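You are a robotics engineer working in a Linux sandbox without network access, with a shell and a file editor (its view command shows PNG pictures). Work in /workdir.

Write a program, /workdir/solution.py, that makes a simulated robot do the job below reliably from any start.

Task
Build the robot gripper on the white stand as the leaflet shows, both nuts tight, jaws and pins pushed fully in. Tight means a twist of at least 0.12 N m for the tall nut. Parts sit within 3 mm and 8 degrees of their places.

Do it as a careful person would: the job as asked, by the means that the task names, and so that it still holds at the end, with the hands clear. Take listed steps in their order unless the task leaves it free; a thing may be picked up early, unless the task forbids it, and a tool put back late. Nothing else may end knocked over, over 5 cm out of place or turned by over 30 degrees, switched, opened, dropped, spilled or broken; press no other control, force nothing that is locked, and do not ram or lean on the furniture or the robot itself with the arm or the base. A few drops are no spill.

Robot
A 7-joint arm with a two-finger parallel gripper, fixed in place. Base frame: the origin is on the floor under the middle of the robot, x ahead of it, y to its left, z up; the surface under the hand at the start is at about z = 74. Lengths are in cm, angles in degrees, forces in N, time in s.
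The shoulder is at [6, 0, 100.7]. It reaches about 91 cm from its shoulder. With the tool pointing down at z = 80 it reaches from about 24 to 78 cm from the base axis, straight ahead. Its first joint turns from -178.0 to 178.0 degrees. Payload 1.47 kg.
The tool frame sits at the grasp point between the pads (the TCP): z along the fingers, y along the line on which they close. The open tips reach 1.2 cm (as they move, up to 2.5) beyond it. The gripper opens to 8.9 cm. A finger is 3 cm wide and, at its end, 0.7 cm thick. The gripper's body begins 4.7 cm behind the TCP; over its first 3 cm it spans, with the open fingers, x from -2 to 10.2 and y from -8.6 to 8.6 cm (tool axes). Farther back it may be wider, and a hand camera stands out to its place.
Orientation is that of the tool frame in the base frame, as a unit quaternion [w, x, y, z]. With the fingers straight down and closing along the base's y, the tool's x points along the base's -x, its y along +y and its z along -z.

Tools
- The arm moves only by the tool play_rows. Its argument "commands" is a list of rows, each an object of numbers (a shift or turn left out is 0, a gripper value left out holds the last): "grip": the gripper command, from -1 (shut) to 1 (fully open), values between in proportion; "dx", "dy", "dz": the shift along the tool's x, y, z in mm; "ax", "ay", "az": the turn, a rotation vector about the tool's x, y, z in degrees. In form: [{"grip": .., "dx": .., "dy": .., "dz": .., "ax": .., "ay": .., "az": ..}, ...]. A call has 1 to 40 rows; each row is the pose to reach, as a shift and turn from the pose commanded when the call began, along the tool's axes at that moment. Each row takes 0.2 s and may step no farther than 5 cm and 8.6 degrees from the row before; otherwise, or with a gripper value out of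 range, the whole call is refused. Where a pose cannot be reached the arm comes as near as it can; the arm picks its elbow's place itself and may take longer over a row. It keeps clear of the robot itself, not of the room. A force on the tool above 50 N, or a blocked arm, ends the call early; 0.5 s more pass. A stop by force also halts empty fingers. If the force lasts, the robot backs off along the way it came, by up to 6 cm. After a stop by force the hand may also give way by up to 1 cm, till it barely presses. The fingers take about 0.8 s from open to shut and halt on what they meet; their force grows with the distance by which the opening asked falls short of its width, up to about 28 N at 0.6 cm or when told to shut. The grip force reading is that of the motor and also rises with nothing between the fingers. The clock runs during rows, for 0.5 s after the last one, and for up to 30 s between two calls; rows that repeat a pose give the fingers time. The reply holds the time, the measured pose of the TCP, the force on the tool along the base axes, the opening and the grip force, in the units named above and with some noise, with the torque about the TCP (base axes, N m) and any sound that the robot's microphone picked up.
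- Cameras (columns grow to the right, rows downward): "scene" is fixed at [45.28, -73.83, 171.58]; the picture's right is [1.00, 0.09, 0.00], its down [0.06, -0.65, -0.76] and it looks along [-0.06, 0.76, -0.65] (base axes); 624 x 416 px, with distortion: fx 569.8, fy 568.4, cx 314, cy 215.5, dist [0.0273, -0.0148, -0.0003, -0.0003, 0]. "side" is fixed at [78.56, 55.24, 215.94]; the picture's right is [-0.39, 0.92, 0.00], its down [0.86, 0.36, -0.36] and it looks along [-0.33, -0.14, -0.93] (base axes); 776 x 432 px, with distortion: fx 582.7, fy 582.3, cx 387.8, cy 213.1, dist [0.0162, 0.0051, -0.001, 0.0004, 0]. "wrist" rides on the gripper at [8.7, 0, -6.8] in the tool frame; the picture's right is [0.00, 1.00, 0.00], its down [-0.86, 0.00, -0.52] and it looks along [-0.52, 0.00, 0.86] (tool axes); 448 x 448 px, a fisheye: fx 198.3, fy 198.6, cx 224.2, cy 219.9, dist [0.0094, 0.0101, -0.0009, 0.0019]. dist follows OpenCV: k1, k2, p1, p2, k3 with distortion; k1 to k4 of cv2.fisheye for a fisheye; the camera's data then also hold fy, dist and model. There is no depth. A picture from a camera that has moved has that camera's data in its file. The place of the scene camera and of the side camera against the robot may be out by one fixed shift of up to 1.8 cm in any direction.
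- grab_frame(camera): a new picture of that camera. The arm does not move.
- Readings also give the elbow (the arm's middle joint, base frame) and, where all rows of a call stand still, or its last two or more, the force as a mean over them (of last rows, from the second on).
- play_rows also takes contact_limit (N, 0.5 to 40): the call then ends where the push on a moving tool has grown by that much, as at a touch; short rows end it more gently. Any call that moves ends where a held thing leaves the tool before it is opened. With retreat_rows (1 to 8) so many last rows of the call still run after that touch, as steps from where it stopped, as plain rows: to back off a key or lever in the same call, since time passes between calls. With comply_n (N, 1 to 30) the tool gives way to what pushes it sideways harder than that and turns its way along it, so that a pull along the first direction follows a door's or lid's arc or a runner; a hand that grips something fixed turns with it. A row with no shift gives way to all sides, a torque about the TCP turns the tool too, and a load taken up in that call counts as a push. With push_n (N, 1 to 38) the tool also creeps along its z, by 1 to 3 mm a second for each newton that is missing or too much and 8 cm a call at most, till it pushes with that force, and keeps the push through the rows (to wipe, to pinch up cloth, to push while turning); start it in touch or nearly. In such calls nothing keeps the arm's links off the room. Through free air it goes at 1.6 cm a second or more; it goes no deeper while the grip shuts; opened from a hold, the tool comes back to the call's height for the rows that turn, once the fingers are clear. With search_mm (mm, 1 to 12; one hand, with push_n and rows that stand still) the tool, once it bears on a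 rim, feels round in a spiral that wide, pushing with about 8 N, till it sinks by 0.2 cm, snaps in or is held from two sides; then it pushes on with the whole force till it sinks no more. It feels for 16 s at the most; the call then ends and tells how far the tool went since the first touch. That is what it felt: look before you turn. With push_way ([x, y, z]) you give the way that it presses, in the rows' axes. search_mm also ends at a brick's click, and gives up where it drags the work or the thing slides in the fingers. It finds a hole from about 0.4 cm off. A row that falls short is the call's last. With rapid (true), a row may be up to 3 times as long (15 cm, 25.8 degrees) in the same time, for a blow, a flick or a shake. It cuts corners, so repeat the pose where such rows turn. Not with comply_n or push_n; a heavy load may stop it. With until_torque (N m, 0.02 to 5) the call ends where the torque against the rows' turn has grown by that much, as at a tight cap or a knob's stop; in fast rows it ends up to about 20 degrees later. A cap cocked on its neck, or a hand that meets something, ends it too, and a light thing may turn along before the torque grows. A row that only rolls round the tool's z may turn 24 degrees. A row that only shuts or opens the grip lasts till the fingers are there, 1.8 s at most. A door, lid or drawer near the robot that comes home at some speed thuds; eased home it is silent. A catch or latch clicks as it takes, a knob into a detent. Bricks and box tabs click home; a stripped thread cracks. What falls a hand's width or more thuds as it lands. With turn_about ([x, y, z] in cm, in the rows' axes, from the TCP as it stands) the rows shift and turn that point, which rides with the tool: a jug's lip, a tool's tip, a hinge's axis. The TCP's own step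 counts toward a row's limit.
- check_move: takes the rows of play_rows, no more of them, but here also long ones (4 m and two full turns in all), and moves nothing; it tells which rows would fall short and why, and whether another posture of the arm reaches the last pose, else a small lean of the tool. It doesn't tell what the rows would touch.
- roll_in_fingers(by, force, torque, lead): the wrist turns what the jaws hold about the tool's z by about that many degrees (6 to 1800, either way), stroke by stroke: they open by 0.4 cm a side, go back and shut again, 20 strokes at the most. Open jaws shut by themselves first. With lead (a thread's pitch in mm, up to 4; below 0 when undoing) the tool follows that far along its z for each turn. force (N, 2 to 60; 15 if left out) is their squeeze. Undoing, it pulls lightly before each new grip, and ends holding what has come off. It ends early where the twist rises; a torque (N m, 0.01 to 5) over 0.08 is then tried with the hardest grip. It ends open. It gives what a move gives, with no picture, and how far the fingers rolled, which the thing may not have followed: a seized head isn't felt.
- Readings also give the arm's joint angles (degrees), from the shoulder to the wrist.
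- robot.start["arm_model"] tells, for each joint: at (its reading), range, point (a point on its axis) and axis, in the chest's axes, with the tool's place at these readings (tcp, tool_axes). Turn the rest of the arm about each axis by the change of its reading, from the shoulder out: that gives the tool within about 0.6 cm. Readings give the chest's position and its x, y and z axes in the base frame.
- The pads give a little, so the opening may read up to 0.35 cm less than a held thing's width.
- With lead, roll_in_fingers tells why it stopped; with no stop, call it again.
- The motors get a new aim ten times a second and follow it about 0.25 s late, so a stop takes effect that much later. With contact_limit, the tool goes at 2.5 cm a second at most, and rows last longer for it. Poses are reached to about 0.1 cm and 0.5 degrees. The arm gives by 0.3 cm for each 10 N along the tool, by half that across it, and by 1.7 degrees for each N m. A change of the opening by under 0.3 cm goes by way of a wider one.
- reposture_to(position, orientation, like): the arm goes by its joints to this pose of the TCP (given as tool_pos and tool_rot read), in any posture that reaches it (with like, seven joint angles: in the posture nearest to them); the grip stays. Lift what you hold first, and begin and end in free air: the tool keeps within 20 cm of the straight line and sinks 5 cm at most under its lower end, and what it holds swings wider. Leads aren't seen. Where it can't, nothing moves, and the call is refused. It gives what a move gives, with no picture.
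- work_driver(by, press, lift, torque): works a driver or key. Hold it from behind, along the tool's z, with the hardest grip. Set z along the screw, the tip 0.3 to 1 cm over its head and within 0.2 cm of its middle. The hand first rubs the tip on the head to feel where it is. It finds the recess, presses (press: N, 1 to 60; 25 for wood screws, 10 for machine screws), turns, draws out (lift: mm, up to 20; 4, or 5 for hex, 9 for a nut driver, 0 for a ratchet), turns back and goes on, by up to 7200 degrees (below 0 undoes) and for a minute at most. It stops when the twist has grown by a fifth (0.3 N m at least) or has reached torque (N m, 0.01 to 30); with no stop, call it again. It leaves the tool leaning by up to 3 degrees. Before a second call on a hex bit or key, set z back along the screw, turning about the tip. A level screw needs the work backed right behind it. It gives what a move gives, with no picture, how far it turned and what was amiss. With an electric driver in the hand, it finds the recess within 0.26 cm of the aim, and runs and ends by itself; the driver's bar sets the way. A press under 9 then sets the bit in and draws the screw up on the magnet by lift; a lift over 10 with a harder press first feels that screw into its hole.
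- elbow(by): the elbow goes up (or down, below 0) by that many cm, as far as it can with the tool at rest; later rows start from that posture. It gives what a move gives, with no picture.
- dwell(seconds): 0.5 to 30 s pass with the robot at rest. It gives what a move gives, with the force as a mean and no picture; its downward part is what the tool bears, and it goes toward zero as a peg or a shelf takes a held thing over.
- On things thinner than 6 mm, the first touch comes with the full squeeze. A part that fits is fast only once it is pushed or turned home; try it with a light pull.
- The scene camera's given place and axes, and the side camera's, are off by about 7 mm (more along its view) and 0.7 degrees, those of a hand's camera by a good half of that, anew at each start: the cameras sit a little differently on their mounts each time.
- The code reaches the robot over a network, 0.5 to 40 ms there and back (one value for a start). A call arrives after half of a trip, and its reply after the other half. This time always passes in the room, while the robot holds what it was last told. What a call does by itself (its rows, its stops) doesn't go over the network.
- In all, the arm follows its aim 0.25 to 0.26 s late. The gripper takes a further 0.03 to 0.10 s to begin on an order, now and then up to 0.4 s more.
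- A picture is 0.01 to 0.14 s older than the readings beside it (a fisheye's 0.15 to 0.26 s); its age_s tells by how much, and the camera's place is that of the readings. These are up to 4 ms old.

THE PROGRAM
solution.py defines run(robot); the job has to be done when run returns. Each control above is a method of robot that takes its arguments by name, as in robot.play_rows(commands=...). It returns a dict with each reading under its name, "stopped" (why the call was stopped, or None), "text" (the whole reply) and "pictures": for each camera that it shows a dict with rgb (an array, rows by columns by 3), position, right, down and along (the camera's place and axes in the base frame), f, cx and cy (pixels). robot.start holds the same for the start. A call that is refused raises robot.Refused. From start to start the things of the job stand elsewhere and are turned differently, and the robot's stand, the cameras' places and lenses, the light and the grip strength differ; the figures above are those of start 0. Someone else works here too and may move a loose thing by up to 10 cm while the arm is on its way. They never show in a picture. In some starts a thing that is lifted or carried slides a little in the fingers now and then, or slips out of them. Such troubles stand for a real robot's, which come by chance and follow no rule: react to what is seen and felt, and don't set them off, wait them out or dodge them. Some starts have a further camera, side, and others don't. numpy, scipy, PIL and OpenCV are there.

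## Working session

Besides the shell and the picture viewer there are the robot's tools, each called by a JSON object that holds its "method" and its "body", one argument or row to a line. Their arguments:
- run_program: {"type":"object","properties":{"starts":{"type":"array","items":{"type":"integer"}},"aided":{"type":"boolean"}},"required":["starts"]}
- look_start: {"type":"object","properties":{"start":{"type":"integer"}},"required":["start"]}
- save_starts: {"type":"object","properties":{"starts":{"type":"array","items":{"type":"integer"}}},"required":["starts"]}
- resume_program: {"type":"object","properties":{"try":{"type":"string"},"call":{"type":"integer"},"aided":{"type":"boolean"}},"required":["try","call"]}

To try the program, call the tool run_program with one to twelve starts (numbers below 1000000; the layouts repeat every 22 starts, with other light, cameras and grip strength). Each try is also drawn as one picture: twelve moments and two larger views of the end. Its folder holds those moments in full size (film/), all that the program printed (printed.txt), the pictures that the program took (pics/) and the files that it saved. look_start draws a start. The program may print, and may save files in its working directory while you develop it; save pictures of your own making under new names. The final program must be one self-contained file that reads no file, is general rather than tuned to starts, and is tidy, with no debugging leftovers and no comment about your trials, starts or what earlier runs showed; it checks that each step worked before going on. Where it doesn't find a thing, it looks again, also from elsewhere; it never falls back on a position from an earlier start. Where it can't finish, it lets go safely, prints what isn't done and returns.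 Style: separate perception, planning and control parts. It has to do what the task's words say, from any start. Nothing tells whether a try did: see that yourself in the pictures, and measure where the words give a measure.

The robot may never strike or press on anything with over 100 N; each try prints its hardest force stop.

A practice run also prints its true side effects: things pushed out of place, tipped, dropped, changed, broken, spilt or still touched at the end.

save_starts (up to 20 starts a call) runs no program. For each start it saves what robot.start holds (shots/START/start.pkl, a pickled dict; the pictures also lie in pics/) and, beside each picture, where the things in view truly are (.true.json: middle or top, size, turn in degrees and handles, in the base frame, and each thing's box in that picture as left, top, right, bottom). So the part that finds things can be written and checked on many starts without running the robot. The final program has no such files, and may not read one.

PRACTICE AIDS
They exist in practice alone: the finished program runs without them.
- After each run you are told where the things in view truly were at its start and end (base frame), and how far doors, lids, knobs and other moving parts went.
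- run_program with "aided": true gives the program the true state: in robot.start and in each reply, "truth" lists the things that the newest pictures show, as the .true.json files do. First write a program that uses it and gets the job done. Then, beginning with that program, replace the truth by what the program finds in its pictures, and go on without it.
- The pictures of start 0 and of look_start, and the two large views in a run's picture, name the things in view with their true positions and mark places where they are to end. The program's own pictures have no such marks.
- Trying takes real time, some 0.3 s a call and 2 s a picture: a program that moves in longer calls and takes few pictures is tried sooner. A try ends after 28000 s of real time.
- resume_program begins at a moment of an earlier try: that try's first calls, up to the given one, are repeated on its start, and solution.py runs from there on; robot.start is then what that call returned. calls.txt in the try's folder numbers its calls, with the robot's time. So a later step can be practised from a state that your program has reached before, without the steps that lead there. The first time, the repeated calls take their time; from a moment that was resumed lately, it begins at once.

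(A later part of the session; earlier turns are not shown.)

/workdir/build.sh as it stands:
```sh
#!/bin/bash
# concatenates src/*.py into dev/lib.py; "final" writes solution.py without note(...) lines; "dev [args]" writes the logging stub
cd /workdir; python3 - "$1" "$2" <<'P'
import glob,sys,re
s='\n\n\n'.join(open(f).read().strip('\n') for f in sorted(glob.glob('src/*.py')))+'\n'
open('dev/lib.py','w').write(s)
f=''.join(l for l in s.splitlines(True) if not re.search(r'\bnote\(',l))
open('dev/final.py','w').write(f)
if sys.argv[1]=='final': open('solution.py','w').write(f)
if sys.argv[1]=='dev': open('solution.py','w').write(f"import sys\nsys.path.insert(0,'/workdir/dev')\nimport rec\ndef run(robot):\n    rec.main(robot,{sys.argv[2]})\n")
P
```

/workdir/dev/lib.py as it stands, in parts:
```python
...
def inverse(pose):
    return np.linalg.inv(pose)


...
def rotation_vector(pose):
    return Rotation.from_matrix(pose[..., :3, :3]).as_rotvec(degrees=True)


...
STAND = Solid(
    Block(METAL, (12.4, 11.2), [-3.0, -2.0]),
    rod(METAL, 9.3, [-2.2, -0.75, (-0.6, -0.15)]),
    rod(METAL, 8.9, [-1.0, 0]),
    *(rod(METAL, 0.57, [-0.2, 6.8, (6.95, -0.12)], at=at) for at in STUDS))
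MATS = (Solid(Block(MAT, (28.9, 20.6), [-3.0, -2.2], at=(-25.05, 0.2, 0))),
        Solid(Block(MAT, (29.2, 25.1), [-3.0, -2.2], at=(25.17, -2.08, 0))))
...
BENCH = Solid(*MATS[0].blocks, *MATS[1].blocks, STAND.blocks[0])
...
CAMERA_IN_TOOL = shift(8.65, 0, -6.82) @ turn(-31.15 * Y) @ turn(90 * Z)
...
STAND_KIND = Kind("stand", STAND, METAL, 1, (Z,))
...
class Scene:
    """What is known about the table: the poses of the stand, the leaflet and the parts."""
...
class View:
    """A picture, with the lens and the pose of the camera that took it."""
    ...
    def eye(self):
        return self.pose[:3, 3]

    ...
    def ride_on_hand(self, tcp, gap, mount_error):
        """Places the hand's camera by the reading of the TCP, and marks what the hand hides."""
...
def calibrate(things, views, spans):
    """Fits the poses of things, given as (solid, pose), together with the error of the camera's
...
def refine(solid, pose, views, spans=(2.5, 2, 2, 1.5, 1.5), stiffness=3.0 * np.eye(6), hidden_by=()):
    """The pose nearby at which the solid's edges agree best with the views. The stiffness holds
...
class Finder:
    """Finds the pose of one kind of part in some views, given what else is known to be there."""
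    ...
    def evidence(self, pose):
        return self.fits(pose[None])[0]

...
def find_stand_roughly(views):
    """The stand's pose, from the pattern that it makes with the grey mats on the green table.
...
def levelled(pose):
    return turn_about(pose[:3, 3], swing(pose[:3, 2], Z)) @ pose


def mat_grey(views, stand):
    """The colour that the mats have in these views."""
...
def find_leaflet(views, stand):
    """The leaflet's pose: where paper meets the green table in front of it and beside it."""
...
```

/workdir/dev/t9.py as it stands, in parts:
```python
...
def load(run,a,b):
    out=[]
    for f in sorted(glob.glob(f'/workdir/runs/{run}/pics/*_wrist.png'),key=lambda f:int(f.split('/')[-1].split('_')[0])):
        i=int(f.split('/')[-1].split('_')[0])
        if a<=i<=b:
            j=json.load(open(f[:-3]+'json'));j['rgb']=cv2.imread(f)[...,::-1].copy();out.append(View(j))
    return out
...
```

```bash
cd /workdir && ./build.sh && cat src/40_arm.py && cat > dev/t11.py <<'EOF'
# offline replay of the survey's calibration on a run's pictures
import sys
from t9 import *
def first(run,n):
    fs=sorted(glob.glob(f'/workdir/runs/{run}/pics/*_wrist.png'),key=lambda f:int(f.split('/')[-1].split('_')[0]))[1:n+1]
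    out=[]
    for f in fs:
        j=json.load(open(f[:-3]+'json'));j['rgb']=cv2.imread(f)[...,::-1].copy();v=View(j)
        v.ride_on_hand((v.given_pose@inverse(CAMERA_IN_TOOL))[:3,3],8.9,np.eye(4));out.append(v)
    return out
def survey(run):
    vs=first(run,18);wide,close=vs[:10],vs[10:]
    rough,c=find_stand_roughly(wide)
    bench=refine(BENCH,rough,wide,(8,6,5,4,3,3))
    g=mat_grey(wide,bench)
    for v in vs:v.grey=g
    stand=refine(STAND,bench,close,(6,5,4,4))
    (st,*m),E=calibrate([(STAND,stand),*((mat,bench) for mat in MATS)],vs,(6,5,4,3,3,2,2,1.5,1.5))
    S=levelled(st);sc=Scene(S,find_leaflet(wide,S))
    fit=Finder(STAND_KIND,close,sc).evidence(st)
    return dict(rough=rough,c=c,bench=bench,stand0=stand,stand=st,mats=m,E=E,fit=fit,wide=wide,close=close,scene=sc)
if __name__=='__main__':
    np.set_printoptions(precision=2,suppress=True,linewidth=200)
    for run in sys.argv[1:]:
        r=survey(run)
        print(run,'c %.2f'%r['c'],'edges %.2f col %.2f'%(r['fit'].edges,r['fit'].colour),'E',r['E'][:3,3],rotation_vector(r['E']))
        for k in ('rough','bench','stand0','stand'):print('   ',k,r[k][:3,3],rotation_vector(r[k]))
        for m in r['mats']:print('    mat',m[:3,3],rotation_vector(m))
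EOF
cd dev && python t11.py 034_start4011 030_start3021 034_start4010
```

```text
# ======================================================================================
# Control
# ======================================================================================

GAPS = (0.0, 0.82, 2.19, 4.48, 6.7, 8.9)
GRIP_COMMANDS = (-1.0, -0.8, -0.5, 0.0, 0.5, 1.0)
MOST_ROWS = 24
ROW_TURN = 7.0


class Mishap(Exception):
    """Something did not go as planned; the step can be tried again."""


def pose_in(reading):
    w, x, y, z = reading["tool_rot"]
    return shift(reading["tool_pos"]) @ turn(Rotation.from_quat([x, y, z, w]).as_rotvec(degrees=True))


class Arm:
    """The robot's controls in terms of poses in the base frame."""

    def __init__(self, robot):
        self.robot, self.reading = robot, robot.start
        self.pose = pose_in(robot.start)       # as last commanded
        self.camera_error = np.eye(4)
        self.grey = None
        self.felt_slip = False

    @property
    def measured(self):
        return pose_in(self.reading)

    @property
    def joints(self):
        return np.array(self.reading["joint angles"])

    @property
    def gap(self):
        return self.reading["finger_gap"]

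    def command(self, control, **arguments):
        """Calls one of the robot's controls. Returns why it was stopped, if it was."""
        self.reading = control(**arguments)
        if "left the tool" in (self.reading["stopped"] or ""):
            self.pose, self.felt_slip = self.measured, True
            raise Mishap("the part has slipped out of the fingers")
        return self.reading["stopped"]

    def play(self, poses, gap=None, **options):
        """Runs through poses in one call. Returns whether it was stopped on the way."""
        rows = []
        for pose in inverse(self.pose) @ poses:
            values = np.r_[10 * pose[:3, 3], rotation_vector(pose)].tolist()
            rows.append(dict(zip(("dx", "dy", "dz", "ax", "ay", "az"), values)))
        if gap is not None:
            rows[0]["grip"] = float(np.interp(gap, GAPS, GRIP_COMMANDS))
        stopped = self.command(self.robot.play_rows, commands=rows, **options)
        way = np.vstack([self.pose[None], line(self.pose, poses[-1], 0.01, 0.1)])
        distances, angles = separation(self.measured, way)
        nearest = (distances + 0.05 * angles).argmin() if stopped else -1
        gave_way = ("push_n" in options or "now the measured" in (stopped or "")
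                    or distances[nearest] > 0.4 or angles[nearest] > 3)
        self.pose = self.measured if gave_way else way[nearest]
        return bool(stopped)

    def follow(self, poses, **options):
        """Runs through any number of poses. Returns whether it was stopped."""
        return any(self.play(np.array(poses[first:first + MOST_ROWS]), **options)
                   for first in range(0, len(poses), MOST_ROWS))

    def move(self, target, step=3.0, **options):
        """Goes straight to a pose. Returns whether it was stopped."""
        return self.follow(line(self.pose, target, step, ROW_TURN), **options)

    def is_at(self, pose):
        distance, angle = separation(self.measured, pose)
        return distance < 0.5 and angle < 3

    def set_gap(self, gap):
        self.play(self.pose[None], gap)

    def press(self, way, force, rows=5, aside=(0, 0, 0), **options):
        """Creeps along a direction till it pushes with a force, with or without a step aside."""
        self.play(np.array([shift(aside) @ self.pose] * rows), push_n=force,
                  push_way=(way @ self.pose[:3, :3]).tolist(), **options)

    def swing_to(self, target, joints):
        """Goes by the joints to a pose, with the elbow on top or, if the robot's own body is in
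        the way of that, to either side. Returns whether the robot found a way."""
        x, y, z, w = Rotation.from_matrix(target[:3, :3]).as_quat()
        for aside in (0, 30, 55, 80, -30, -55):
            like = joints + aside * np.sign(joints[0]) * np.array([-1, 0, 1, 0, 0, 0, 0])
            try:
                stopped = self.command(self.robot.reposture_to, position=target[:3, 3].tolist(),
                                       orientation=[w, x, y, z], like=like.tolist())
            except self.robot.Refused:
                continue
            self.pose = self.measured if stopped else target
            if stopped:
                raise Mishap(stopped)
            return True
        return False

    def roll(self, **options):
        """Turns what is between the fingers, stroke by stroke. Returns whether the twist rose."""
        stopped = self.command(self.robot.roll_in_fingers, **options)
        self.pose = self.measured
        return bool(stopped)

    def rest(self, seconds):
        self.command(self.robot.dwell, seconds=seconds)

    def picture(self):
        """A view from the hand's camera, once the arm has come to rest."""
        self.rest(0.5)
        view = View(self.robot.grab_frame(camera="wrist")["pictures"]["wrist"])
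        view.ride_on_hand(self.reading["tool_pos"], self.gap, self.camera_error)
        view.grey = self.grey
        return view
034_start4011 c 0.67 edges 0.33 col -0.37 E [-0.03  0.11  0.45] [-0.67 -0.13  0.31]
    rough [38. 42. 77.] [  0.   0. -45.]
    bench [37.62 41.79 77.75] [  0.02   0.16 -44.85]
    stand0 [37.71 41.9  77.59] [  0.49  -0.79 -45.21]
    stand [37.96 42.16 77.63] [  1.08  -0.24 -45.26]
    mat [38.08 42.24 77.65] [  0.08   0.11 -44.96]
    mat [38.01 42.27 77.73] [  0.59   0.21 -44.97]
030_start3021 c 0.71 edges 0.66 col -0.35 E [-0.27  0.17 -0.1 ] [-0.65  0.44  0.22]
    rough [38. 42. 77.] [  0.   0. -45.]
    bench [37.96 42.15 76.59] [ -0.08   0.21 -44.95]
    stand0 [38.19 42.27 76.41] [  0.71  -0.18 -44.67]
    stand [38.25 42.35 77.  ] [ -0.04  -0.06 -44.91]
    mat [38.28 42.35 76.88] [  0.1    0.13 -45.05]
    mat [38.24 42.36 77.07] [  0.23   0.23 -44.96]
034_start4010 c 0.70 edges 0.75 col -0.37 E [-0.15 -0.58 -0.61] [-0.59 -0.17  0.07]
    rough [ 56.4 -17.2  77. ] [ -0.  -0. -90.]
    bench [ 56.41 -16.98  76.99] [  1.92  -1.67 -90.03]
    stand0 [ 56.57 -16.96  77.28] [  1.81  -1.97 -89.9 ]
    stand [ 56.87 -17.    77.  ] [ -0.03   0.22 -89.96]
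    mat [ 56.92 -17.03  76.92] [  0.15   0.06 -89.98]
    mat [ 56.89 -16.99  77.1 ] [  0.41   0.28 -89.94]
```

```bash
cd /workdir/dev && cat > t12.py <<'EOF'
import sys,os,time
from t11 import *
np.set_printoptions(precision=2,suppress=True,linewidth=200)
runs=[r for r in sorted(os.listdir('/workdir/runs')) if r[:3] in ('010','012','014','015','017','018','021','022','028','029','030','034')]
seen={};
for r in runs: seen[r.split('start')[1]]=r
runs=sorted(seen.values())
if __name__=='__main__':
  for run in runs[int(sys.argv[1])::2]:
    try:
        t=time.time();r=survey(run)
    except Exception as e: print(run,'ERR',e);continue
    print(run,'c %.2f'%r['c'],'edges %.2f'%r['fit'].edges,'E',r['E'][:3,3],rotation_vector(r['E']),'z %.2f'%r['stand'][2,3],rotation_vector(r['stand'])[:2],'%.1fs'%(time.time()-t),flush=True)
EOF
(OMP_NUM_THREADS=1 python t12.py 0 > /tmp/a0.txt & OMP_NUM_THREADS=1 python t12.py 1 > /tmp/a1.txt; wait); sort /tmp/a0.txt /tmp/a1.txt
```

```text
010_start0 c 0.74 edges 0.71 E [-0.02  0.04 -0.74] [-0.08  0.17 -0.19] z 77.03 [-0.15  0.13] 3.1s
010_start1 c 0.67 edges 0.77 E [ 0.27  0.29 -0.19] [-0.44 -0.04 -0.46] z 77.03 [-0.14  0.08] 3.1s
010_start13 c 0.72 edges 0.67 E [ 0.44  0.09 -0.49] [-0.01 -0.2  -0.13] z 77.01 [-0.15 -0.02] 2.5s
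010_start15 c 0.69 edges 0.64 E [-0.1  -0.22 -0.53] [-0.51  0.12  0.06] z 77.01 [0.01 0.09] 2.5s
010_start2 c 0.65 edges 0.70 E [ 0.36 -0.13  0.42] [-0.21 -0.05  0.06] z 77.00 [-0.1   0.02] 2.6s
010_start6 c 0.70 edges 0.75 E [ 0.23 -0.24  0.28] [-0.44 -0.28 -0.23] z 77.01 [-0.06  0.26] 2.5s
010_start7 c 0.70 edges 0.70 E [-0.32 -0.07 -0.17] [-0.3  -0.33  0.3 ] z 77.00 [-0.12  0.05] 2.3s
010_start8 c 0.72 edges 0.70 E [ 0.4   0.38 -0.4 ] [-0.16  0.1   0.13] z 77.01 [-0.07 -0.1 ] 2.3s
012_start3 c 0.70 edges 0.73 E [ 0.03 -0.05 -0.6 ] [-0.12 -0.2  -0.08] z 77.02 [-0.19  0.14] 2.4s
012_start5 c 0.71 edges 0.70 E [0.04 0.19 0.32] [-0.14 -0.14 -0.17] z 77.00 [-0.08  0.07] 2.4s
014_start4 c 0.73 edges 0.31 E [ 0.33  0.22 -0.77] [-0.14  0.24  0.28] z 77.49 [ 1.13 -0.82] 2.3s
015_start31 c 0.74 edges 0.64 E [0.11 0.22 0.82] [-0.04  0.09 -0.45] z 76.98 [-0.19  0.02] 2.4s
015_start32 c 0.66 edges 0.65 E [-0.21  0.23 -0.07] [0.46 0.06 0.13] z 77.00 [-0.09  0.13] 2.4s
015_start33 c 0.78 edges 0.68 E [0.27 0.04 0.06] [ 0.05 -0.19 -0.14] z 76.96 [-0.15  0.09] 2.4s
015_start36 c 0.75 edges 0.66 E [-0.23 -0.05  0.09] [ 0.24 -0.29  0.1 ] z 77.03 [ 0.07 -0.08] 2.4s
015_start38 c 0.76 edges 0.70 E [ 0.15 -0.23 -0.45] [-0.17 -0.02  0.23] z 77.01 [-0.18  0.08] 2.3s
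015_start39 c 0.74 edges 0.73 E [-0.26  0.29 -0.24] [ 0.33 -0.02 -0.02] z 77.00 [-0.21 -0.1 ] 2.4s
015_start40 c 0.61 edges 0.71 E [-0.55 -0.13 -0.38] [-0.18 -0.15 -0.41] z 76.97 [0.24 0.32] 2.3s
015_start41 c 0.69 edges 0.71 E [-0.27 -0.17  0.49] [-0.25  0.44 -0.11] z 76.98 [-0.26  0.21] 2.3s
015_start42 c 0.58 edges 0.68 E [-0.1  -0.13 -0.8 ] [-0.05  0.21  0.25] z 77.01 [-0.03 -0.11] 2.2s
015_start43 c 0.75 edges 0.67 E [ 0.18 -0.    0.24] [-0.16  0.05  0.25] z 77.00 [-0.14  0.02] 2.2s
017_start22 c 0.68 edges 0.66 E [-0.07  0.36 -0.62] [-0.13  0.34 -0.17] z 77.02 [-0.16  0.16] 2.2s
017_start24 c 0.67 edges 0.74 E [ 0.35 -0.34  0.85] [ 0.21 -0.11  0.02] z 77.01 [-0.04  0.15] 2.2s
017_start25 c 0.75 edges 0.66 E [ 0.29 -0.02 -0.18] [ 0.01 -0.02  0.44] z 76.97 [0.07 0.12] 2.3s
017_start26 c 0.68 edges 0.73 E [0.13 0.05 0.13] [-0.35 -0.19 -0.28] z 76.98 [-0.18  0.01] 2.2s
017_start27 c 0.72 edges 0.74 E [0.09 0.12 0.78] [-0.2   0.16 -0.27] z 77.00 [0.04 0.17] 2.2s
017_start28 c 0.66 edges 0.72 E [-0.    0.22  0.3 ] [-0.08  0.01 -0.39] z 77.03 [-0.07  0.23] 2.4s
017_start30 c 0.45 edges 0.70 E [-0.16  0.41 -0.41] [ 0.1   0.07 -0.02] z 76.99 [-0.21 -0.05] 2.3s
017_start35 c 0.74 edges 0.73 E [ 0.1  -0.05  0.19] [ 0.19  0.08 -0.34] z 77.01 [-0.1  -0.05] 2.2s
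017_start37 c 0.71 edges 0.67 E [-0.13 -0.12  0.1 ] [-0.13 -0.04 -0.37] z 77.02 [-0.01  0.09] 2.3s
018_start1022 c 0.45 edges 0.65 E [ 0.07  0.03 -0.37] [-0.16 -0.1   0.12] z 77.02 [-0.17  0.08] 2.3s
018_start1023 c 0.79 edges 0.64 E [-0.21 -0.35 -0.18] [-0.12 -0.1   0.29] z 77.00 [-0.07  0.1 ] 2.3s
018_start1024 c 0.66 edges 0.74 E [-0.31 -0.14 -0.83] [ 0.31 -0.02 -0.59] z 77.01 [-0.1   0.04] 2.2s
018_start1026 c 0.60 edges 0.65 E [-0.06  0.46 -1.43] [0.1  0.14 0.16] z 76.99 [-0.14  0.19] 2.3s
018_start1028 c 0.72 edges 0.70 E [ 0.1   0.22 -0.06] [-0.3  -0.06  0.4 ] z 76.98 [-0.06  0.08] 2.3s
018_start1029 c 0.73 edges 0.72 E [-0.11  0.35 -0.11] [-0.13 -0.12 -0.16] z 76.99 [-0.03  0.09] 2.3s
018_start1030 c 0.67 edges 0.69 E [ 0.28  0.16 -0.01] [ 0.11 -0.24  0.1 ] z 77.00 [-0.02  0.09] 2.3s
018_start1031 c 0.71 edges 0.74 E [ 0.5   0.42 -0.71] [ 0.05 -0.1   0.02] z 77.01 [-0.17  0.05] 2.2s
018_start1032 c 0.73 edges 0.67 E [ 0.02  0.15 -0.15] [-0.11  0.37 -0.1 ] z 77.00 [-0.15  0.08] 2.3s
018_start1033 c 0.75 edges 0.68 E [ 0.46 -0.07  0.24] [-0.22 -0.37  0.33] z 77.00 [-0.14  0.03] 2.2s
021_start1021 c 0.74 edges 0.71 E [-0.15  0.19  0.36] [-0.25 -0.06 -0.36] z 77.02 [-0.11 -0.07] 2.3s
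021_start50 c 0.46 edges 0.65 E [-0.41  0.5  -0.99] [-0.14 -0.09  0.09] z 77.01 [-0.08  0.08] 2.3s
021_start51 c 0.68 edges 0.73 E [ 0.22 -0.05  0.42] [-0.13  0.15 -0.07] z 77.03 [-0.06  0.1 ] 2.3s
021_start52 c 0.70 edges 0.69 E [0.11 0.2  0.29] [-0.13  0.41 -0.11] z 77.00 [-0.07 -0.1 ] 2.3s
021_start53 c 0.63 edges 0.66 E [-0.06  0.29  0.42] [-0.14  0.14 -0.02] z 77.03 [-0.14  0.07] 2.3s
021_start54 c 0.66 edges 0.69 E [ 0.13  0.23 -0.23] [ 0.16  0.11 -0.12] z 77.02 [0.01 0.01] 2.2s
021_start55 c 0.74 edges 0.74 E [ 0.23 -0.23 -0.34] [-0.18 -0.14 -0.22] z 76.97 [-0.23  0.09] 2.2s
021_start56 c 0.72 edges 0.74 E [ 0.27 -0.28 -0.15] [-0.36 -0.08  0.13] z 77.03 [-0.14 -0.06] 2.2s
021_start57 c 0.74 edges 0.74 E [ 0.07 -0.4  -0.06] [-0.13 -0.23 -0.2 ] z 77.03 [-0.13 -0.03] 2.3s
021_start58 c 0.72 edges 0.68 E [-0.22 -0.04 -0.4 ] [ 0.24  0.11 -0.06] z 77.02 [ 0.04 -0.08] 2.2s
021_start59 c 0.62 edges 0.73 E [-0.04  0.34 -0.8 ] [-0.14  0.05 -0.3 ] z 77.01 [-0.05  0.24] 2.4s
022_start2002 c 0.74 edges 0.68 E [-0.05  0.14  0.48] [ 0.09  0.07 -0.04] z 76.98 [-0.01  0.01] 2.4s
022_start2006 c 0.75 edges 0.67 E [-0.19  0.52 -0.25] [-0.18 -0.01  0.1 ] z 76.99 [-0.22  0.1 ] 2.3s
022_start2007 c 0.65 edges 0.73 E [-0.28  0.01 -0.02] [-0.21 -0.26  0.22] z 77.01 [-0.18 -0.07] 2.2s
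022_start2009 c 0.73 edges 0.73 E [0.23 0.33 0.17] [-0.37 -0.18  0.23] z 77.01 [-0.05  0.02] 2.2s
022_start2010 c 0.74 edges 0.62 E [ 0.09 -0.19 -1.  ] [-0.38  0.45  0.43] z 77.06 [ 0.06 -0.1 ] 2.2s
022_start2011 c 0.75 edges 0.72 E [-0.1   0.32  0.49] [-0.21 -0.19  0.02] z 77.01 [-0.08  0.05] 2.4s
028_start2003 c 0.66 edges 0.67 E [-0.05  0.04 -0.92] [ 0.08  0.46 -0.19] z 77.01 [-0.21  0.1 ] 2.3s
028_start2004 c 0.73 edges 0.70 E [-0.41  0.03  0.2 ] [-0.64  0.32 -0.5 ] z 77.01 [-0.18  0.07] 2.5s
028_start2005 c 0.77 edges 0.74 E [0.38 0.11 0.48] [ 0.15 -0.33 -0.16] z 76.97 [-0.23  0.04] 2.5s
028_start2008 c 0.69 edges 0.74 E [ 0.3  -0.16 -0.33] [-0.04  0.31 -0.35] z 76.99 [-0.09  0.06] 2.3s
028_start2012 c 0.52 edges 0.72 E [-0.42  0.39 -0.55] [-0.09 -0.11  0.22] z 77.00 [-0.02  0.02] 2.3s
028_start2013 c 0.79 edges 0.71 E [ 0.6   0.15 -0.14] [-0.12 -0.25  0.02] z 76.98 [-0.25  0.13] 2.3s
028_start2015 c 0.69 edges 0.69 E [0.07 0.02 0.31] [ 0.35  0.32 -0.22] z 77.01 [-0.16 -0.08] 2.3s
028_start2017 c 0.69 edges 0.70 E [ 0.46  0.01 -0.76] [ 0.13  0.2  -0.19] z 77.01 [-0.07  0.13] 2.3s
028_start23 c 0.77 edges 0.72 E [ 0.16 -0.07 -0.09] [-0.02 -0.11  0.34] z 77.00 [-0.03 -0.01] 2.2s
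028_start29 c 0.74 edges 0.73 E [0.04 0.03 0.12] [-0.08 -0.12 -0.41] z 77.00 [ 0.03 -0.01] 2.4s
028_start34 c 0.74 edges 0.73 E [ 0.06 -0.03 -0.48] [0.04 0.11 0.18] z 77.03 [-0.21  0.04] 2.4s
029_start3003 c 0.69 edges 0.70 E [ 0.15  0.04 -0.15] [-0.24  0.52 -0.09] z 76.98 [-0.14  0.2 ] 2.2s
029_start3004 c 0.63 edges 0.64 E [0.22 0.04 0.53] [-0.    0.17  0.36] z 77.02 [-0.04 -0.03] 2.2s
029_start3005 c 0.73 edges 0.74 E [ 0.34  0.14 -0.42] [ 0.11 -0.37  0.06] z 77.00 [-0.21 -0.09] 2.2s
029_start3006 c 0.55 edges 0.65 E [ 0.35 -0.01 -0.68] [-0.21  0.42  0.04] z 77.02 [-0.03 -0.22] 2.2s
029_start3007 c 0.77 edges 0.67 E [-0.24 -0.26 -0.3 ] [0.06 0.17 0.26] z 77.00 [0.11 0.12] 2.3s
029_start3008 c 0.73 edges 0.68 E [-0.12  0.25 -0.06] [ 0.17 -0.4  -0.31] z 76.97 [0.03 0.13] 2.3s
029_start3009 c 0.77 edges 0.65 E [-0.02  0.27  0.09] [0.17 0.14 0.05] z 77.02 [-0.04  0.06] 2.2s
029_start3010 c 0.67 edges 0.67 E [-0.54 -0.07 -1.15] [-0.1   0.13  0.23] z 77.00 [0.06 0.06] 2.2s
029_start3011 c 0.74 edges 0.76 E [0.24 0.13 0.7 ] [ 0.04 -0.34  0.29] z 76.99 [-0.16  0.07] 2.4s
029_start3012 c 0.58 edges 0.69 E [-0.07  0.26 -0.46] [ 0.39  0.05 -0.26] z 76.99 [-0.18  0.18] 2.2s
029_start3013 c 0.76 edges 0.68 E [ 0.35 -0.32 -0.05] [ 0.1  -0.21  0.03] z 76.97 [-0.16  0.02] 2.2s
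030_start3014 c 0.77 edges 0.72 E [0.31 0.19 0.05] [-0.05  0.26  0.13] z 77.01 [-0.12  0.1 ] 2.2s
030_start3015 c 0.77 edges 0.66 E [ 0.23  0.24 -0.02] [-0.26  0.15  0.01] z 77.02 [0. 0.] 2.3s
030_start3016 c 0.71 edges 0.67 E [ 0.33  0.45 -0.08] [-0.35 -0.04 -0.03] z 77.02 [-0.12  0.14] 2.2s
030_start3017 c 0.73 edges 0.67 E [-0.41  0.29 -0.43] [ 0.35 -0.42 -0.36] z 77.00 [0.2  0.76] 2.2s
030_start3018 c 0.75 edges 0.72 E [ 0.21  0.12 -0.09] [ 0.16  0.44 -0.25] z 77.01 [-0.06  0.13] 2.2s
030_start3019 c 0.74 edges 0.69 E [-0.    0.2   0.27] [-0.26  0.15 -0.11] z 77.00 [-0.1   0.06] 2.2s
030_start3020 c 0.65 edges 0.64 E [-0.04  0.37  0.51] [-0.39  0.41  0.06] z 77.06 [ 1.13 -0.57] 2.3s
030_start3021 c 0.71 edges 0.66 E [-0.27  0.17 -0.1 ] [-0.65  0.44  0.22] z 77.00 [-0.04 -0.06] 2.1s
030_start3022 c 0.66 edges 0.73 E [ 0.05  0.4  -0.97] [ 0.02 -0.03 -0.08] z 77.04 [-0.07 -0.07] 2.2s
030_start3023 c 0.75 edges 0.68 E [-0.09  0.13 -0.21] [-0.18  0.01  0.29] z 77.02 [-0.12  0.03] 2.2s
030_start3024 c 0.69 edges 0.71 E [ 0.24  0.1  -0.03] [-0.17 -0.38  0.37] z 76.98 [-0.07  0.14] 2.2s
034_start4004 c 0.78 edges 0.71 E [ 0.1   0.13 -0.27] [-0.17 -0.28 -0.14] z 77.00 [-0.12  0.15] 2.2s
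034_start4005 c 0.78 edges 0.69 E [-0.25 -0.09  0.4 ] [ 0.02  0.13 -0.12] z 76.96 [-0.06  0.13] 2.3s
034_start4006 c 0.65 edges 0.69 E [-0.03  0.46 -0.45] [ 0.14  0.49 -0.14] z 77.01 [-0.06 -0.07] 2.3s
034_start4007 c 0.76 edges 0.69 E [ 0.02 -0.26 -0.43] [-0.38  0.2  -0.08] z 77.01 [-0.05  0.06] 2.3s
034_start4008 c 0.76 edges 0.69 E [-0.22 -0.32 -0.98] [ 0.32 -0.3   0.21] z 77.06 [-0.03  0.15] 2.3s
034_start4009 c 0.67 edges 0.71 E [-0.16 -0.02  0.62] [0.55 0.18 0.24] z 77.02 [-0.1  -0.08] 2.3s
034_start4010 c 0.70 edges 0.75 E [-0.15 -0.58 -0.61] [-0.59 -0.17  0.07] z 77.00 [-0.03  0.22] 2.3s
034_start4011 c 0.67 edges 0.33 E [-0.03  0.11  0.45] [-0.67 -0.13  0.31] z 77.63 [ 1.08 -0.24] 2.3s
034_start4012 c 0.70 edges 0.65 E [0.03 0.01 0.19] [-0.28 -0.08  0.12] z 77.04 [-0.16 -0.04] 2.2s
034_start4013 c 0.72 edges 0.67 E [ 0.12 -0.15 -0.08] [ 0.31  0.16 -0.28] z 76.99 [-0.11  0.05] 2.2s
034_start4014 c 0.61 edges 0.67 E [-0.26  0.07 -0.4 ] [0.24 0.11 0.14] z 77.00 [-0.12  0.01] 2.2s
```

```bash
cd /workdir && cat src/21_locate.py && grep -n "BENCH\|MATS\|STAND\b\|STAND_KIND\|LEVEL_ONLY" src/*.py | head -40
```

```text
COLOUR_WEIGHT = 1.2
CHANCE_SUPPORT = 0.3
NEAR_SIGHT_BIAS = 0.08      # by how much a thing between the fingers seems higher than it is
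LEVEL_ONLY = np.diag([3.0, 3.0, 1e9, 1e9, 1e9, 3.0])


@dataclass
class Fit:
    """A pose of a part, with the evidence for it in total and as a share of what is possible."""
    pose: np.ndarray
    score: float
    edges: float
    colour: float
    shown: float

    @property
    def quality(self):
        return 0.7 * self.edges + 0.3 * self.colour


@cache
def attitudes(kind, lean):
    """Turns of a part that leave it within an angle of one of its ways of lying."""
    step = np.clip(np.degrees(0.9 / kind.solid.reach), 8, 20)
    if kind.symmetry == ROUND:
        ups = rotate(turn(np.arange(step, 180, step)[:, None] * Y), Z[None])[:, 0]
    else:
        ups = sphere_points(int(41253 / (1.3 * step) ** 2))
        ups = ups[ups[:, 0] + ups[:, 1] >= 0] if kind.symmetry == 2 else ups
    off = np.min([angle_between(ups, rest) for rest in kind.rests], axis=0)
    turns = []
    for up in [*kind.rests, *ups[(off <= lean) & (off > 0.4 * step)]]:
        period = 360
        if abs(up[2]) > 0.999:
            period = 360 / kind.symmetry if kind.symmetry else step
        yaws = np.linspace(0, period, round(period / step), endpoint=False)
        turns.append(turn(yaws[:, None] * Z) @ turn(swing(up, Z)))
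    return np.vstack(turns)


def usual_lean(kind):
    """How far a part leans that rests on a mat's edge or the like."""
    return min(40, 120 / kind.solid.reach)


class Finder:
    """Finds the pose of one kind of part in some views, given what else is known to be there."""

    def __init__(self, kind, views, scene, *without):
        self.kind, self.solid, self.views, self.scene = kind, kind.solid, views, scene
        self.materials = sorted({block.material for block in self.solid.filled})
        self.others, self.skyline = scene.things(*without), scene.skyline(*without)
        self.likeness = {}
        for view in views:
            expected = view.expected_materials(scene, *without)
            self.likeness[view] = np.array([view.likeness(m, expected) for m in self.materials])

    def search(self, around, radius, lean, guesses=()):
        """The best fit with the part's mark within a radius of a place."""
        supports = [partial(self.scene.ground, shrink=1)]
        under = around + 0.6 * self.solid.reach * sphere_points(30)
        if np.mean(self.skyline(under) > self.scene.ground(under) + 0.3) > 0.1:
            supports.append(self.skyline)
        poses = np.vstack([self._scan(around, radius, lean, support) for support in supports])
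        for keep, reaches in ((14, (0.45, 0.35, 0.3)), (8, (0.3, 0.2, 0.15))):
            poses = self._align(poses, reaches)
            poses = poses[np.argsort(-self._scores(poses)[0])[:keep]]
        finalists = []
        for pose in poses:
            if len(finalists) < 4 and not any(self.alike(pose, other) for other in finalists):
                finalists.append(pose)
        fits = [self.polish(pose) for pose in (*finalists, *guesses)]
        return max(fits, key=lambda fit: fit.score)

    def polish(self, pose):
        """The fit next to a pose; a part that seems to lie flat is taken to lie exactly so."""
        if self.kind.reversible and pose[2, 2] < 0:
            pose = pose @ turn_about(self.solid.middle, 180 * X)
        pose = refine(self.solid, pose, self.views, hidden_by=self.others)
        fit = self.judge(pose)
        up = pose[2, :3]
        rest = self.kind.nearest_rest(up)
        level = turn_about(apply(pose, self.solid.middle), swing(rotate(pose, rest), Z)) @ pose
        height = self._height_over_ground(level)
        if angle_between(up, rest) < 9 and abs(height) < 0.3:
            level = refine(self.solid, shift(0, 0, -height) @ level, self.views, (2, 1.5, 1.5),
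                           LEVEL_ONLY, self.others)
            flat = self.judge(level)
            flat.score += 0.08 * abs(flat.score)
            if flat.score > fit.score or angle_between(up, rest) * self.solid.reach < 4:
                return flat
        return fit

    def judge(self, pose):
        """The fit at just this pose, with a discount if a part is unlikely to lie so."""
        fit = self.evidence(pose)
        points = apply(pose, self.solid.points)
        sunk, afloat = -self._height_over_ground(pose), (points[:, 2] - self.skyline(points)).min()
        doubt = np.clip(0.5 * (sunk - 0.2), 0, 0.5) + np.clip(0.2 * (afloat - 0.2), 0, 0.25)
        doubt += 0.03 * (pose[2, 2] < -0.5)
        fit.score -= doubt * abs(fit.score)
        return fit

    def evidence(self, pose):
        return self.fits(pose[None])[0]

    def fits(self, poses):
        return [Fit(*values) for values in zip(poses, *self._scores(poses, exact=True))]

    def alike(self, a, b, distance=0.3, angle=12):
        """Whether two poses put the part in much the same place."""
        apart = np.linalg.norm(apply(a, self.solid.middle) - apply(b, self.solid.middle))
        return apart < distance and attitude_difference(self.kind, a, b) < angle

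    def _height_over_ground(self, pose):
        points = apply(pose, self.solid.points)
        return (points[:, 2] - self.scene.ground(points, 2)).min()

    def _sketch(self, view, poses, exact=False):
        """The outline and the faces that a view has of the part at each pose."""
        eyes = apply(inverse(poses), view.eye[None])[:, 0]
        if exact:
            outline, faces = self.solid.outline(eyes), self.solid.faces(eyes, 500)
            outline = [a[:, outline[2].any(0)] for a in outline]
        else:
            nearest = ((eyes - self.solid.middle) @ VIEW_DIRECTIONS.T).argmax(1)
            outline, faces = ([a[nearest] for a in sketch] for sketch in self.solid.sketches)
        return ((apply(poses, outline[0]), rotate(poses, outline[1]), outline[2]),
                (apply(poses, faces[0]), np.searchsorted(self.materials, faces[1][..., 0]), faces[2]))

    def _scan(self, around, radius, lean, support):
        """Tries attitudes on a grid of places, resting on a support; gives the best poses."""
        pitch = 0.22 + 0.04 * self.solid.reach
        steps = np.arange(-round(radius / pitch), round(radius / pitch) + 1) * pitch
        offsets = lattice(steps, steps, [0]).reshape(-1, 3)
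        offsets = offsets[np.linalg.norm(offsets, axis=1) < radius + pitch / 2]
        turns = shift(around) @ attitudes(self.kind, lean) @ shift(-self.kind.mark)
        scores, poses = [], []
        for batch in np.array_split(turns, min(len(turns), 1 + len(turns) * len(offsets) // 2500)):
            points = apply(batch, self.solid.points[:160]).astype(np.float32)
            lowest = np.argsort(points[..., 2], axis=1)[:, :80 if self.solid.high[2] > 2 else None]
            points = np.take_along_axis(points, lowest[..., None], 1)[:, None]
            ground = support(points[..., :2] + offsets[:, None, :2].astype(np.float32))
            moves = offsets + (ground - points[..., 2]).max(-1)[..., None] * Z
            total = sum(self._scan_view(view, batch, moves, around) for view in self.views)
            best = np.argsort(-total, axis=1)[:, :1 + 8 // len(turns)]
            index = np.arange(len(batch))[:, None], best
            scores.append(total[index].ravel())
            poses.append((shift(moves[index]) @ batch[:, None]).reshape(-1, 4, 4))
        return np.vstack(poses)[np.argsort(-np.concatenate(scores))[:48 if lean else 20]]

    def _scan_view(self, view, poses, moves, around):
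        usual = np.median(moves, axis=1)
        (points, tangents, lengths), (spots, materials, areas) = self._sketch(view, shift(usual) @ poses)
        height, width = view.usable.shape

        def cells(pixels):
            pixels = np.round(pixels).astype(np.int32)
            return pixels[..., 1] * width + pixels[..., 0]

        moved = cells(view.project(around + moves) - view.project(around + usual)[:, None])[..., None]
        pixels = view.project(points)
        way = view.project(points + 0.02 * tangents) - pixels
        direction = np.round(np.arctan2(way[..., 1], way[..., 0]) / np.pi * EDGE_DIRECTIONS)
        plane = (direction % EDGE_DIRECTIONS).astype(np.int32) * (height * width)
        tolerance = 0.7 + 0.15 * view.focal[0] / np.linalg.norm(around - view.eye)
        worth = np.r_[np.exp(-0.5 * (np.arange(255) / 8 / tolerance) ** 2) - 0.4, 0].astype(np.float32)
        edges = worth[view.edge_distances.take((plane + cells(pixels))[:, None] + moved, mode="clip")]
        plane = materials.astype(np.int32) * (height * width)
        colours = self.likeness[view].take((plane + cells(view.project(spots)))[:, None] + moved,
                                           mode="clip")
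        return (edges @ lengths[..., None].astype(np.float32)
                + COLOUR_WEIGHT * colours @ areas[..., None].astype(np.float32))[..., 0]

    def _align(self, poses, reaches):
        """Draws many poses at once toward the edges that lie within each reach in turn."""
        for reach in reaches:
            pivots = apply(poses, self.solid.middle[None])
            matrix, right = np.tile(6.0 * np.eye(6), (len(poses), 1, 1)), 0
            for view in self.views:
                span = max(1.5, reach * view.focal[0] / np.linalg.norm(pivots[0] - view.eye))
                rows, offsets, weights = edge_equations(view, *self._sketch(view, poses)[0],
                                                        pivots, span)
                weighted = np.swapaxes(rows * weights[..., None], 1, 2)
                matrix, right = matrix + weighted @ rows, right + weighted @ offsets[..., None]
            poses = nudge(1.3 * np.linalg.solve(matrix, right)[..., 0], pivots[:, 0]) @ poses
        return poses

    def _scores(self, poses, exact=False):
        """For each pose: the score, and the shares of its edges found, of its faces rightly
        coloured and of its edges in the pictures."""
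        found = length = colour = area = whole = 1e-6
        for view in self.views:
            (points, tangents, lengths), (spots, materials, areas) = self._sketch(view, poses, exact)
            whole += lengths.sum(1)
            if exact:
                lengths = lengths * in_sight(points, view.eye, self.others)
                areas = areas * in_sight(spots, view.eye, self.others)
            _, offsets, distinct, shown = view.match_edges(points, tangents, 1.5)
            found += (lengths * distinct * np.exp(-0.5 * (offsets / 0.8) ** 2)).sum(1)
            length += (lengths * shown).sum(1)
            pixels = view.project(spots)
            for index, likeness in enumerate(self.likeness[view]):
                colour += (areas * (materials == index) * look_up(likeness, pixels)).sum(1)
            area += (areas * view.shows(pixels)).sum(1)
        score = (found - CHANCE_SUPPORT * length + COLOUR_WEIGHT * colour) / len(self.views)
        return score, found / (length + 0.1), colour / (area + 0.01), length / whole


def attitude_difference(kind, a, b):
    """The angle between two poses of a part, not counting turns that change nothing."""
    if kind.symmetry == ROUND:
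        return angle_between(a[:3, 2], b[:3, 2])
    return min(separation(a, b @ turn(360 / kind.symmetry * i * Z))[1] for i in range(kind.symmetry))


def best_views(views, point, count):
    """A few views that show a point from near by and from different sides."""
    views = [view for view in views
             if view.shows(view.project(point + 1.5 * sphere_points(12))).mean() > 0.8]
    chosen = []
    while views and len(chosen) < count:
        def merit(view):
            apart = min([angle_between(view.eye - point, other.eye - point) for other in chosen] + [50])
            return (10 + apart) / np.linalg.norm(view.eye - point) ** 2

        chosen.append(max(views, key=merit))
        views.remove(chosen[-1])
    return chosen


def likely_places(kind, views, scene, count, ruled_out):
    """The places on the table where the views show most of a kind's material that nothing known
    accounts for, each with the strength of that sign."""
    cell = 0.4
    places = apply(scene.stand, lattice(np.arange(-58, 58, cell), np.arange(-20, 36, cell), [0])[:, :, 0])
    places[..., 2] = cv2.medianBlur(np.float32(scene.skyline(*scene.loose())(places)), 5)
    heights = sorted({round(float(kind.mark @ up - (kind.solid.points @ up).min()), 1)
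                      for up in kind.rests[:3]})
    signs, weights = np.zeros((2, len(heights)) + places.shape[:2], np.float32)
    for view in views:
        likeness = view.likeness(kind.material, view.expected_materials(scene))
        distances = np.linalg.norm(places - view.eye, axis=-1)
        near = distances < 2.1 * (view.eye[2] - TABLE_Z)
        for index, height in enumerate(heights):
            pixels = view.project(places[near] + height * Z)
            weight = view.shows(pixels) * (30 / distances[near]) ** 2
            signs[index, near] += weight * (look_up(likeness, pixels) + 1) / 2
            weights[index, near] += weight
    size = np.sort(kind.solid.high - kind.solid.low)[1]
    signs = cv2.GaussianBlur((signs / (weights + 0.15)).max(0) ** 2, (0, 0), 0.25 * size / cell)
    if scene.leaflet is not None:
        signs[LEAFLET.distance(apply(inverse(scene.leaflet), places)) < 0.5] = 0
    for place in ruled_out:
        signs[np.linalg.norm(places[..., :2] - place[:2], axis=-1) < 2] = 0
    found = []
    for _ in range(count):
        index = np.unravel_index(signs.argmax(), signs.shape)
        found.append((places[index] + heights[-1] * Z, signs[index]))
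        signs[np.linalg.norm(places[..., :2] - places[index][:2], axis=-1) < 1 + 0.6 * size] = 0
    return found


def overlap(kind, pose, scene, without=None):
    """The share of a part at a pose that would lie inside of, or right on, other known things."""
    points = apply(pose, kind.solid.points[:200])
    return np.any([solid.distance(apply(inverse(where), points)) < 0.08
                   for solid, where in scene.things(without) if solid not in MATS], axis=0).mean()


SURE_QUALITY = 0.58
LEAST_QUALITY = 0.33
ABSENT_QUALITY = 0.1
SURE_EDGES = 0.55
LEAST_EDGES = 0.47
ABSENT_EDGES = 0.38


def presence(kind, fit):
    """How plainly a part shows on the stand. Bare metal mirrors the parts round it there, so that
    its colour tells nothing."""
    return fit.edges if kind.material == METAL else fit.quality


def spot(kind, views, scene, ruled_out=()):
    """The best fit of a part of this kind that the scene does not hold yet, or None."""
    places = likely_places(kind, views, scene, 5, ruled_out)
    finders = [(place, Finder(kind, best_views(views, place, 4), scene))
               for place, sign in places if sign > max(0.04, 0.3 * places[0][1])]
    best = None
    for lean, (place, finder) in product((0, usual_lean(kind)), finders):
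        if len(finder.views) < 2:
            continue
        fit = finder.search(place, 0.5 + 0.25 * kind.solid.reach, lean)
        if overlap(kind, fit.pose, scene) < 0.25 and (best is None or fit.score > best.score):
            best = fit
            if best.quality > SURE_QUALITY:
                break
    return best if best and best.quality > LEAST_QUALITY else None


def slide_in_fingers(kind, pose, view, scene):
    """The pose of a held part, if the hand's camera shows that it has slid down or along between
    the pads, or tipped there; otherwise None."""
    closing = view.tool[:3, 1]
    down = unit(closing * closing[2] - Z)
    ways, slides, tips = lattice((0, 90, -90), np.arange(-0.12, 2.5, 0.06), (-15, -8, 0, 8, 15)
                                 ).reshape(-1, 3, 1).transpose(1, 0, 2)
    moves = slides * rotate(turn(ways * closing), down[None])[:, 0]
    poses = shift(moves) @ turn_about(apply(pose, kind.solid.middle), tips * closing) @ pose
    finder = Finder(kind, [view], scene)
    merits = np.array([[fit.quality] for batch in np.split(poses, 3)
                       for fit in finder.fits(shift(-NEAR_SIGHT_BIAS * down) @ batch)])
    merits -= 0.007 * np.abs(tips) + 0.04 * slides + 0.03 * (ways != 0)
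    best = merits.argmax()
    if merits[best] < merits[(slides < 0.15) & (tips == 0)].max() + 0.02 or slides[best] < 0.15:
        return None
    return poses[best]
src/11_shapes.py:4:TABLE_IN_STAND = -3.0
src/11_shapes.py:9:TABLE_RIM = apply(TABLE_TOP.pose, TABLE_TOP.ring(TABLE_IN_STAND, 1.0)[0])
src/11_shapes.py:10:STAND = Solid(
src/11_shapes.py:15:MATS = (Solid(Block(MAT, (28.9, 20.6), [-3.0, -2.2], at=(-25.05, 0.2, 0))),
src/11_shapes.py:17:MAT_RIMS = np.vstack([mat.rings[0][1][-1] for mat in MATS]) - 0.15 * Z
src/11_shapes.py:18:BENCH = Solid(*MATS[0].blocks, *MATS[1].blocks, STAND.blocks[0])
src/12_kinds.py:46:STAND_KIND = Kind("stand", STAND, METAL, 1, (Z,))
src/12_kinds.py:73:    heights = np.full((580, 1200), TABLE_IN_STAND, np.float32)
src/12_kinds.py:74:    tops = [rings[-1] for solid in (*MATS, *FIXTURES, STAND) for _, rings in solid.rings]
src/12_kinds.py:98:        things = [(solid, self.stand) for solid in MATS]
src/12_kinds.py:101:        things += [(solid, self.stand) for solid in (*FIXTURES, STAND)]
src/12_kinds.py:108:                  if solid not in (*MATS, LEAFLET)]
src/12_kinds.py:127:        heights = np.full_like(ground_map(0), TABLE_IN_STAND)
src/21_locate.py:4:LEVEL_ONLY = np.diag([3.0, 3.0, 1e9, 1e9, 1e9, 3.0])
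src/21_locate.py:87:                           LEVEL_ONLY, self.others)
src/21_locate.py:268:                   for solid, where in scene.things(without) if solid not in MATS], axis=0).mean()
src/22_bench.py:14:    window = lattice(*[np.arange(-60, 61) * cell] * 2, [TABLE_IN_STAND + 0.4])[:, :, 0]
src/22_bench.py:19:                         for solid in (STAND, *MATS)], axis=0)
src/22_bench.py:26:            best, best_pose = scores.max(), shift(x, y, TABLE_Z - TABLE_IN_STAND) @ turn(yaw * Z)
src/22_bench.py:36:    points = apply(stand, np.vstack([mat.skin[mat.skin[:, 5] > 0.9, :3] for mat in MATS]))
src/22_bench.py:59:        poses = (stand @ shift(trials * (1, 1, 0) + TABLE_IN_STAND * Z) @ turn(trials * Z))
src/22_bench.py:64:    return refine(LEAFLET, pose, views, (4, 3, 3, 2), LEVEL_ONLY)
src/30_kinematics.py:94:        self.things = [thing for thing in scene.things(*without) if thing[0] not in MATS]
src/31_grasps.py:239:    room = np.min([solid.distance(apply(inverse(pose), spots + Z)) - 4 * (solid in (STAND, LEAFLET))
src/31_grasps.py:240:                   for solid, pose in scene.things(part) if solid not in MATS], axis=0)
src/42_eyes.py:31:        bench = refine(BENCH, find_stand_roughly(wide)[0], wide, (8, 6, 5, 4, 3, 3))
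src/42_eyes.py:38:        stand = refine(STAND, bench, close, (6, 5, 4, 4))
src/42_eyes.py:40:            [(STAND, stand), *((mat, bench) for mat in MATS)], wide + close, (6, 5, 4, 3, 3, 2, 2, 1.5, 1.5))
src/42_eyes.py:43:        fit = Finder(STAND_KIND, close, scene).evidence(stand)
src/42_eyes.py:170:                pose = refine(part.kind.solid, part.pose, views, (2, 2, 1.5), LEVEL_ONLY, scene.things(part))
src/43_builder.py:267:    scene = Scene(stand, stand @ shift(0, 18, TABLE_IN_STAND))
```

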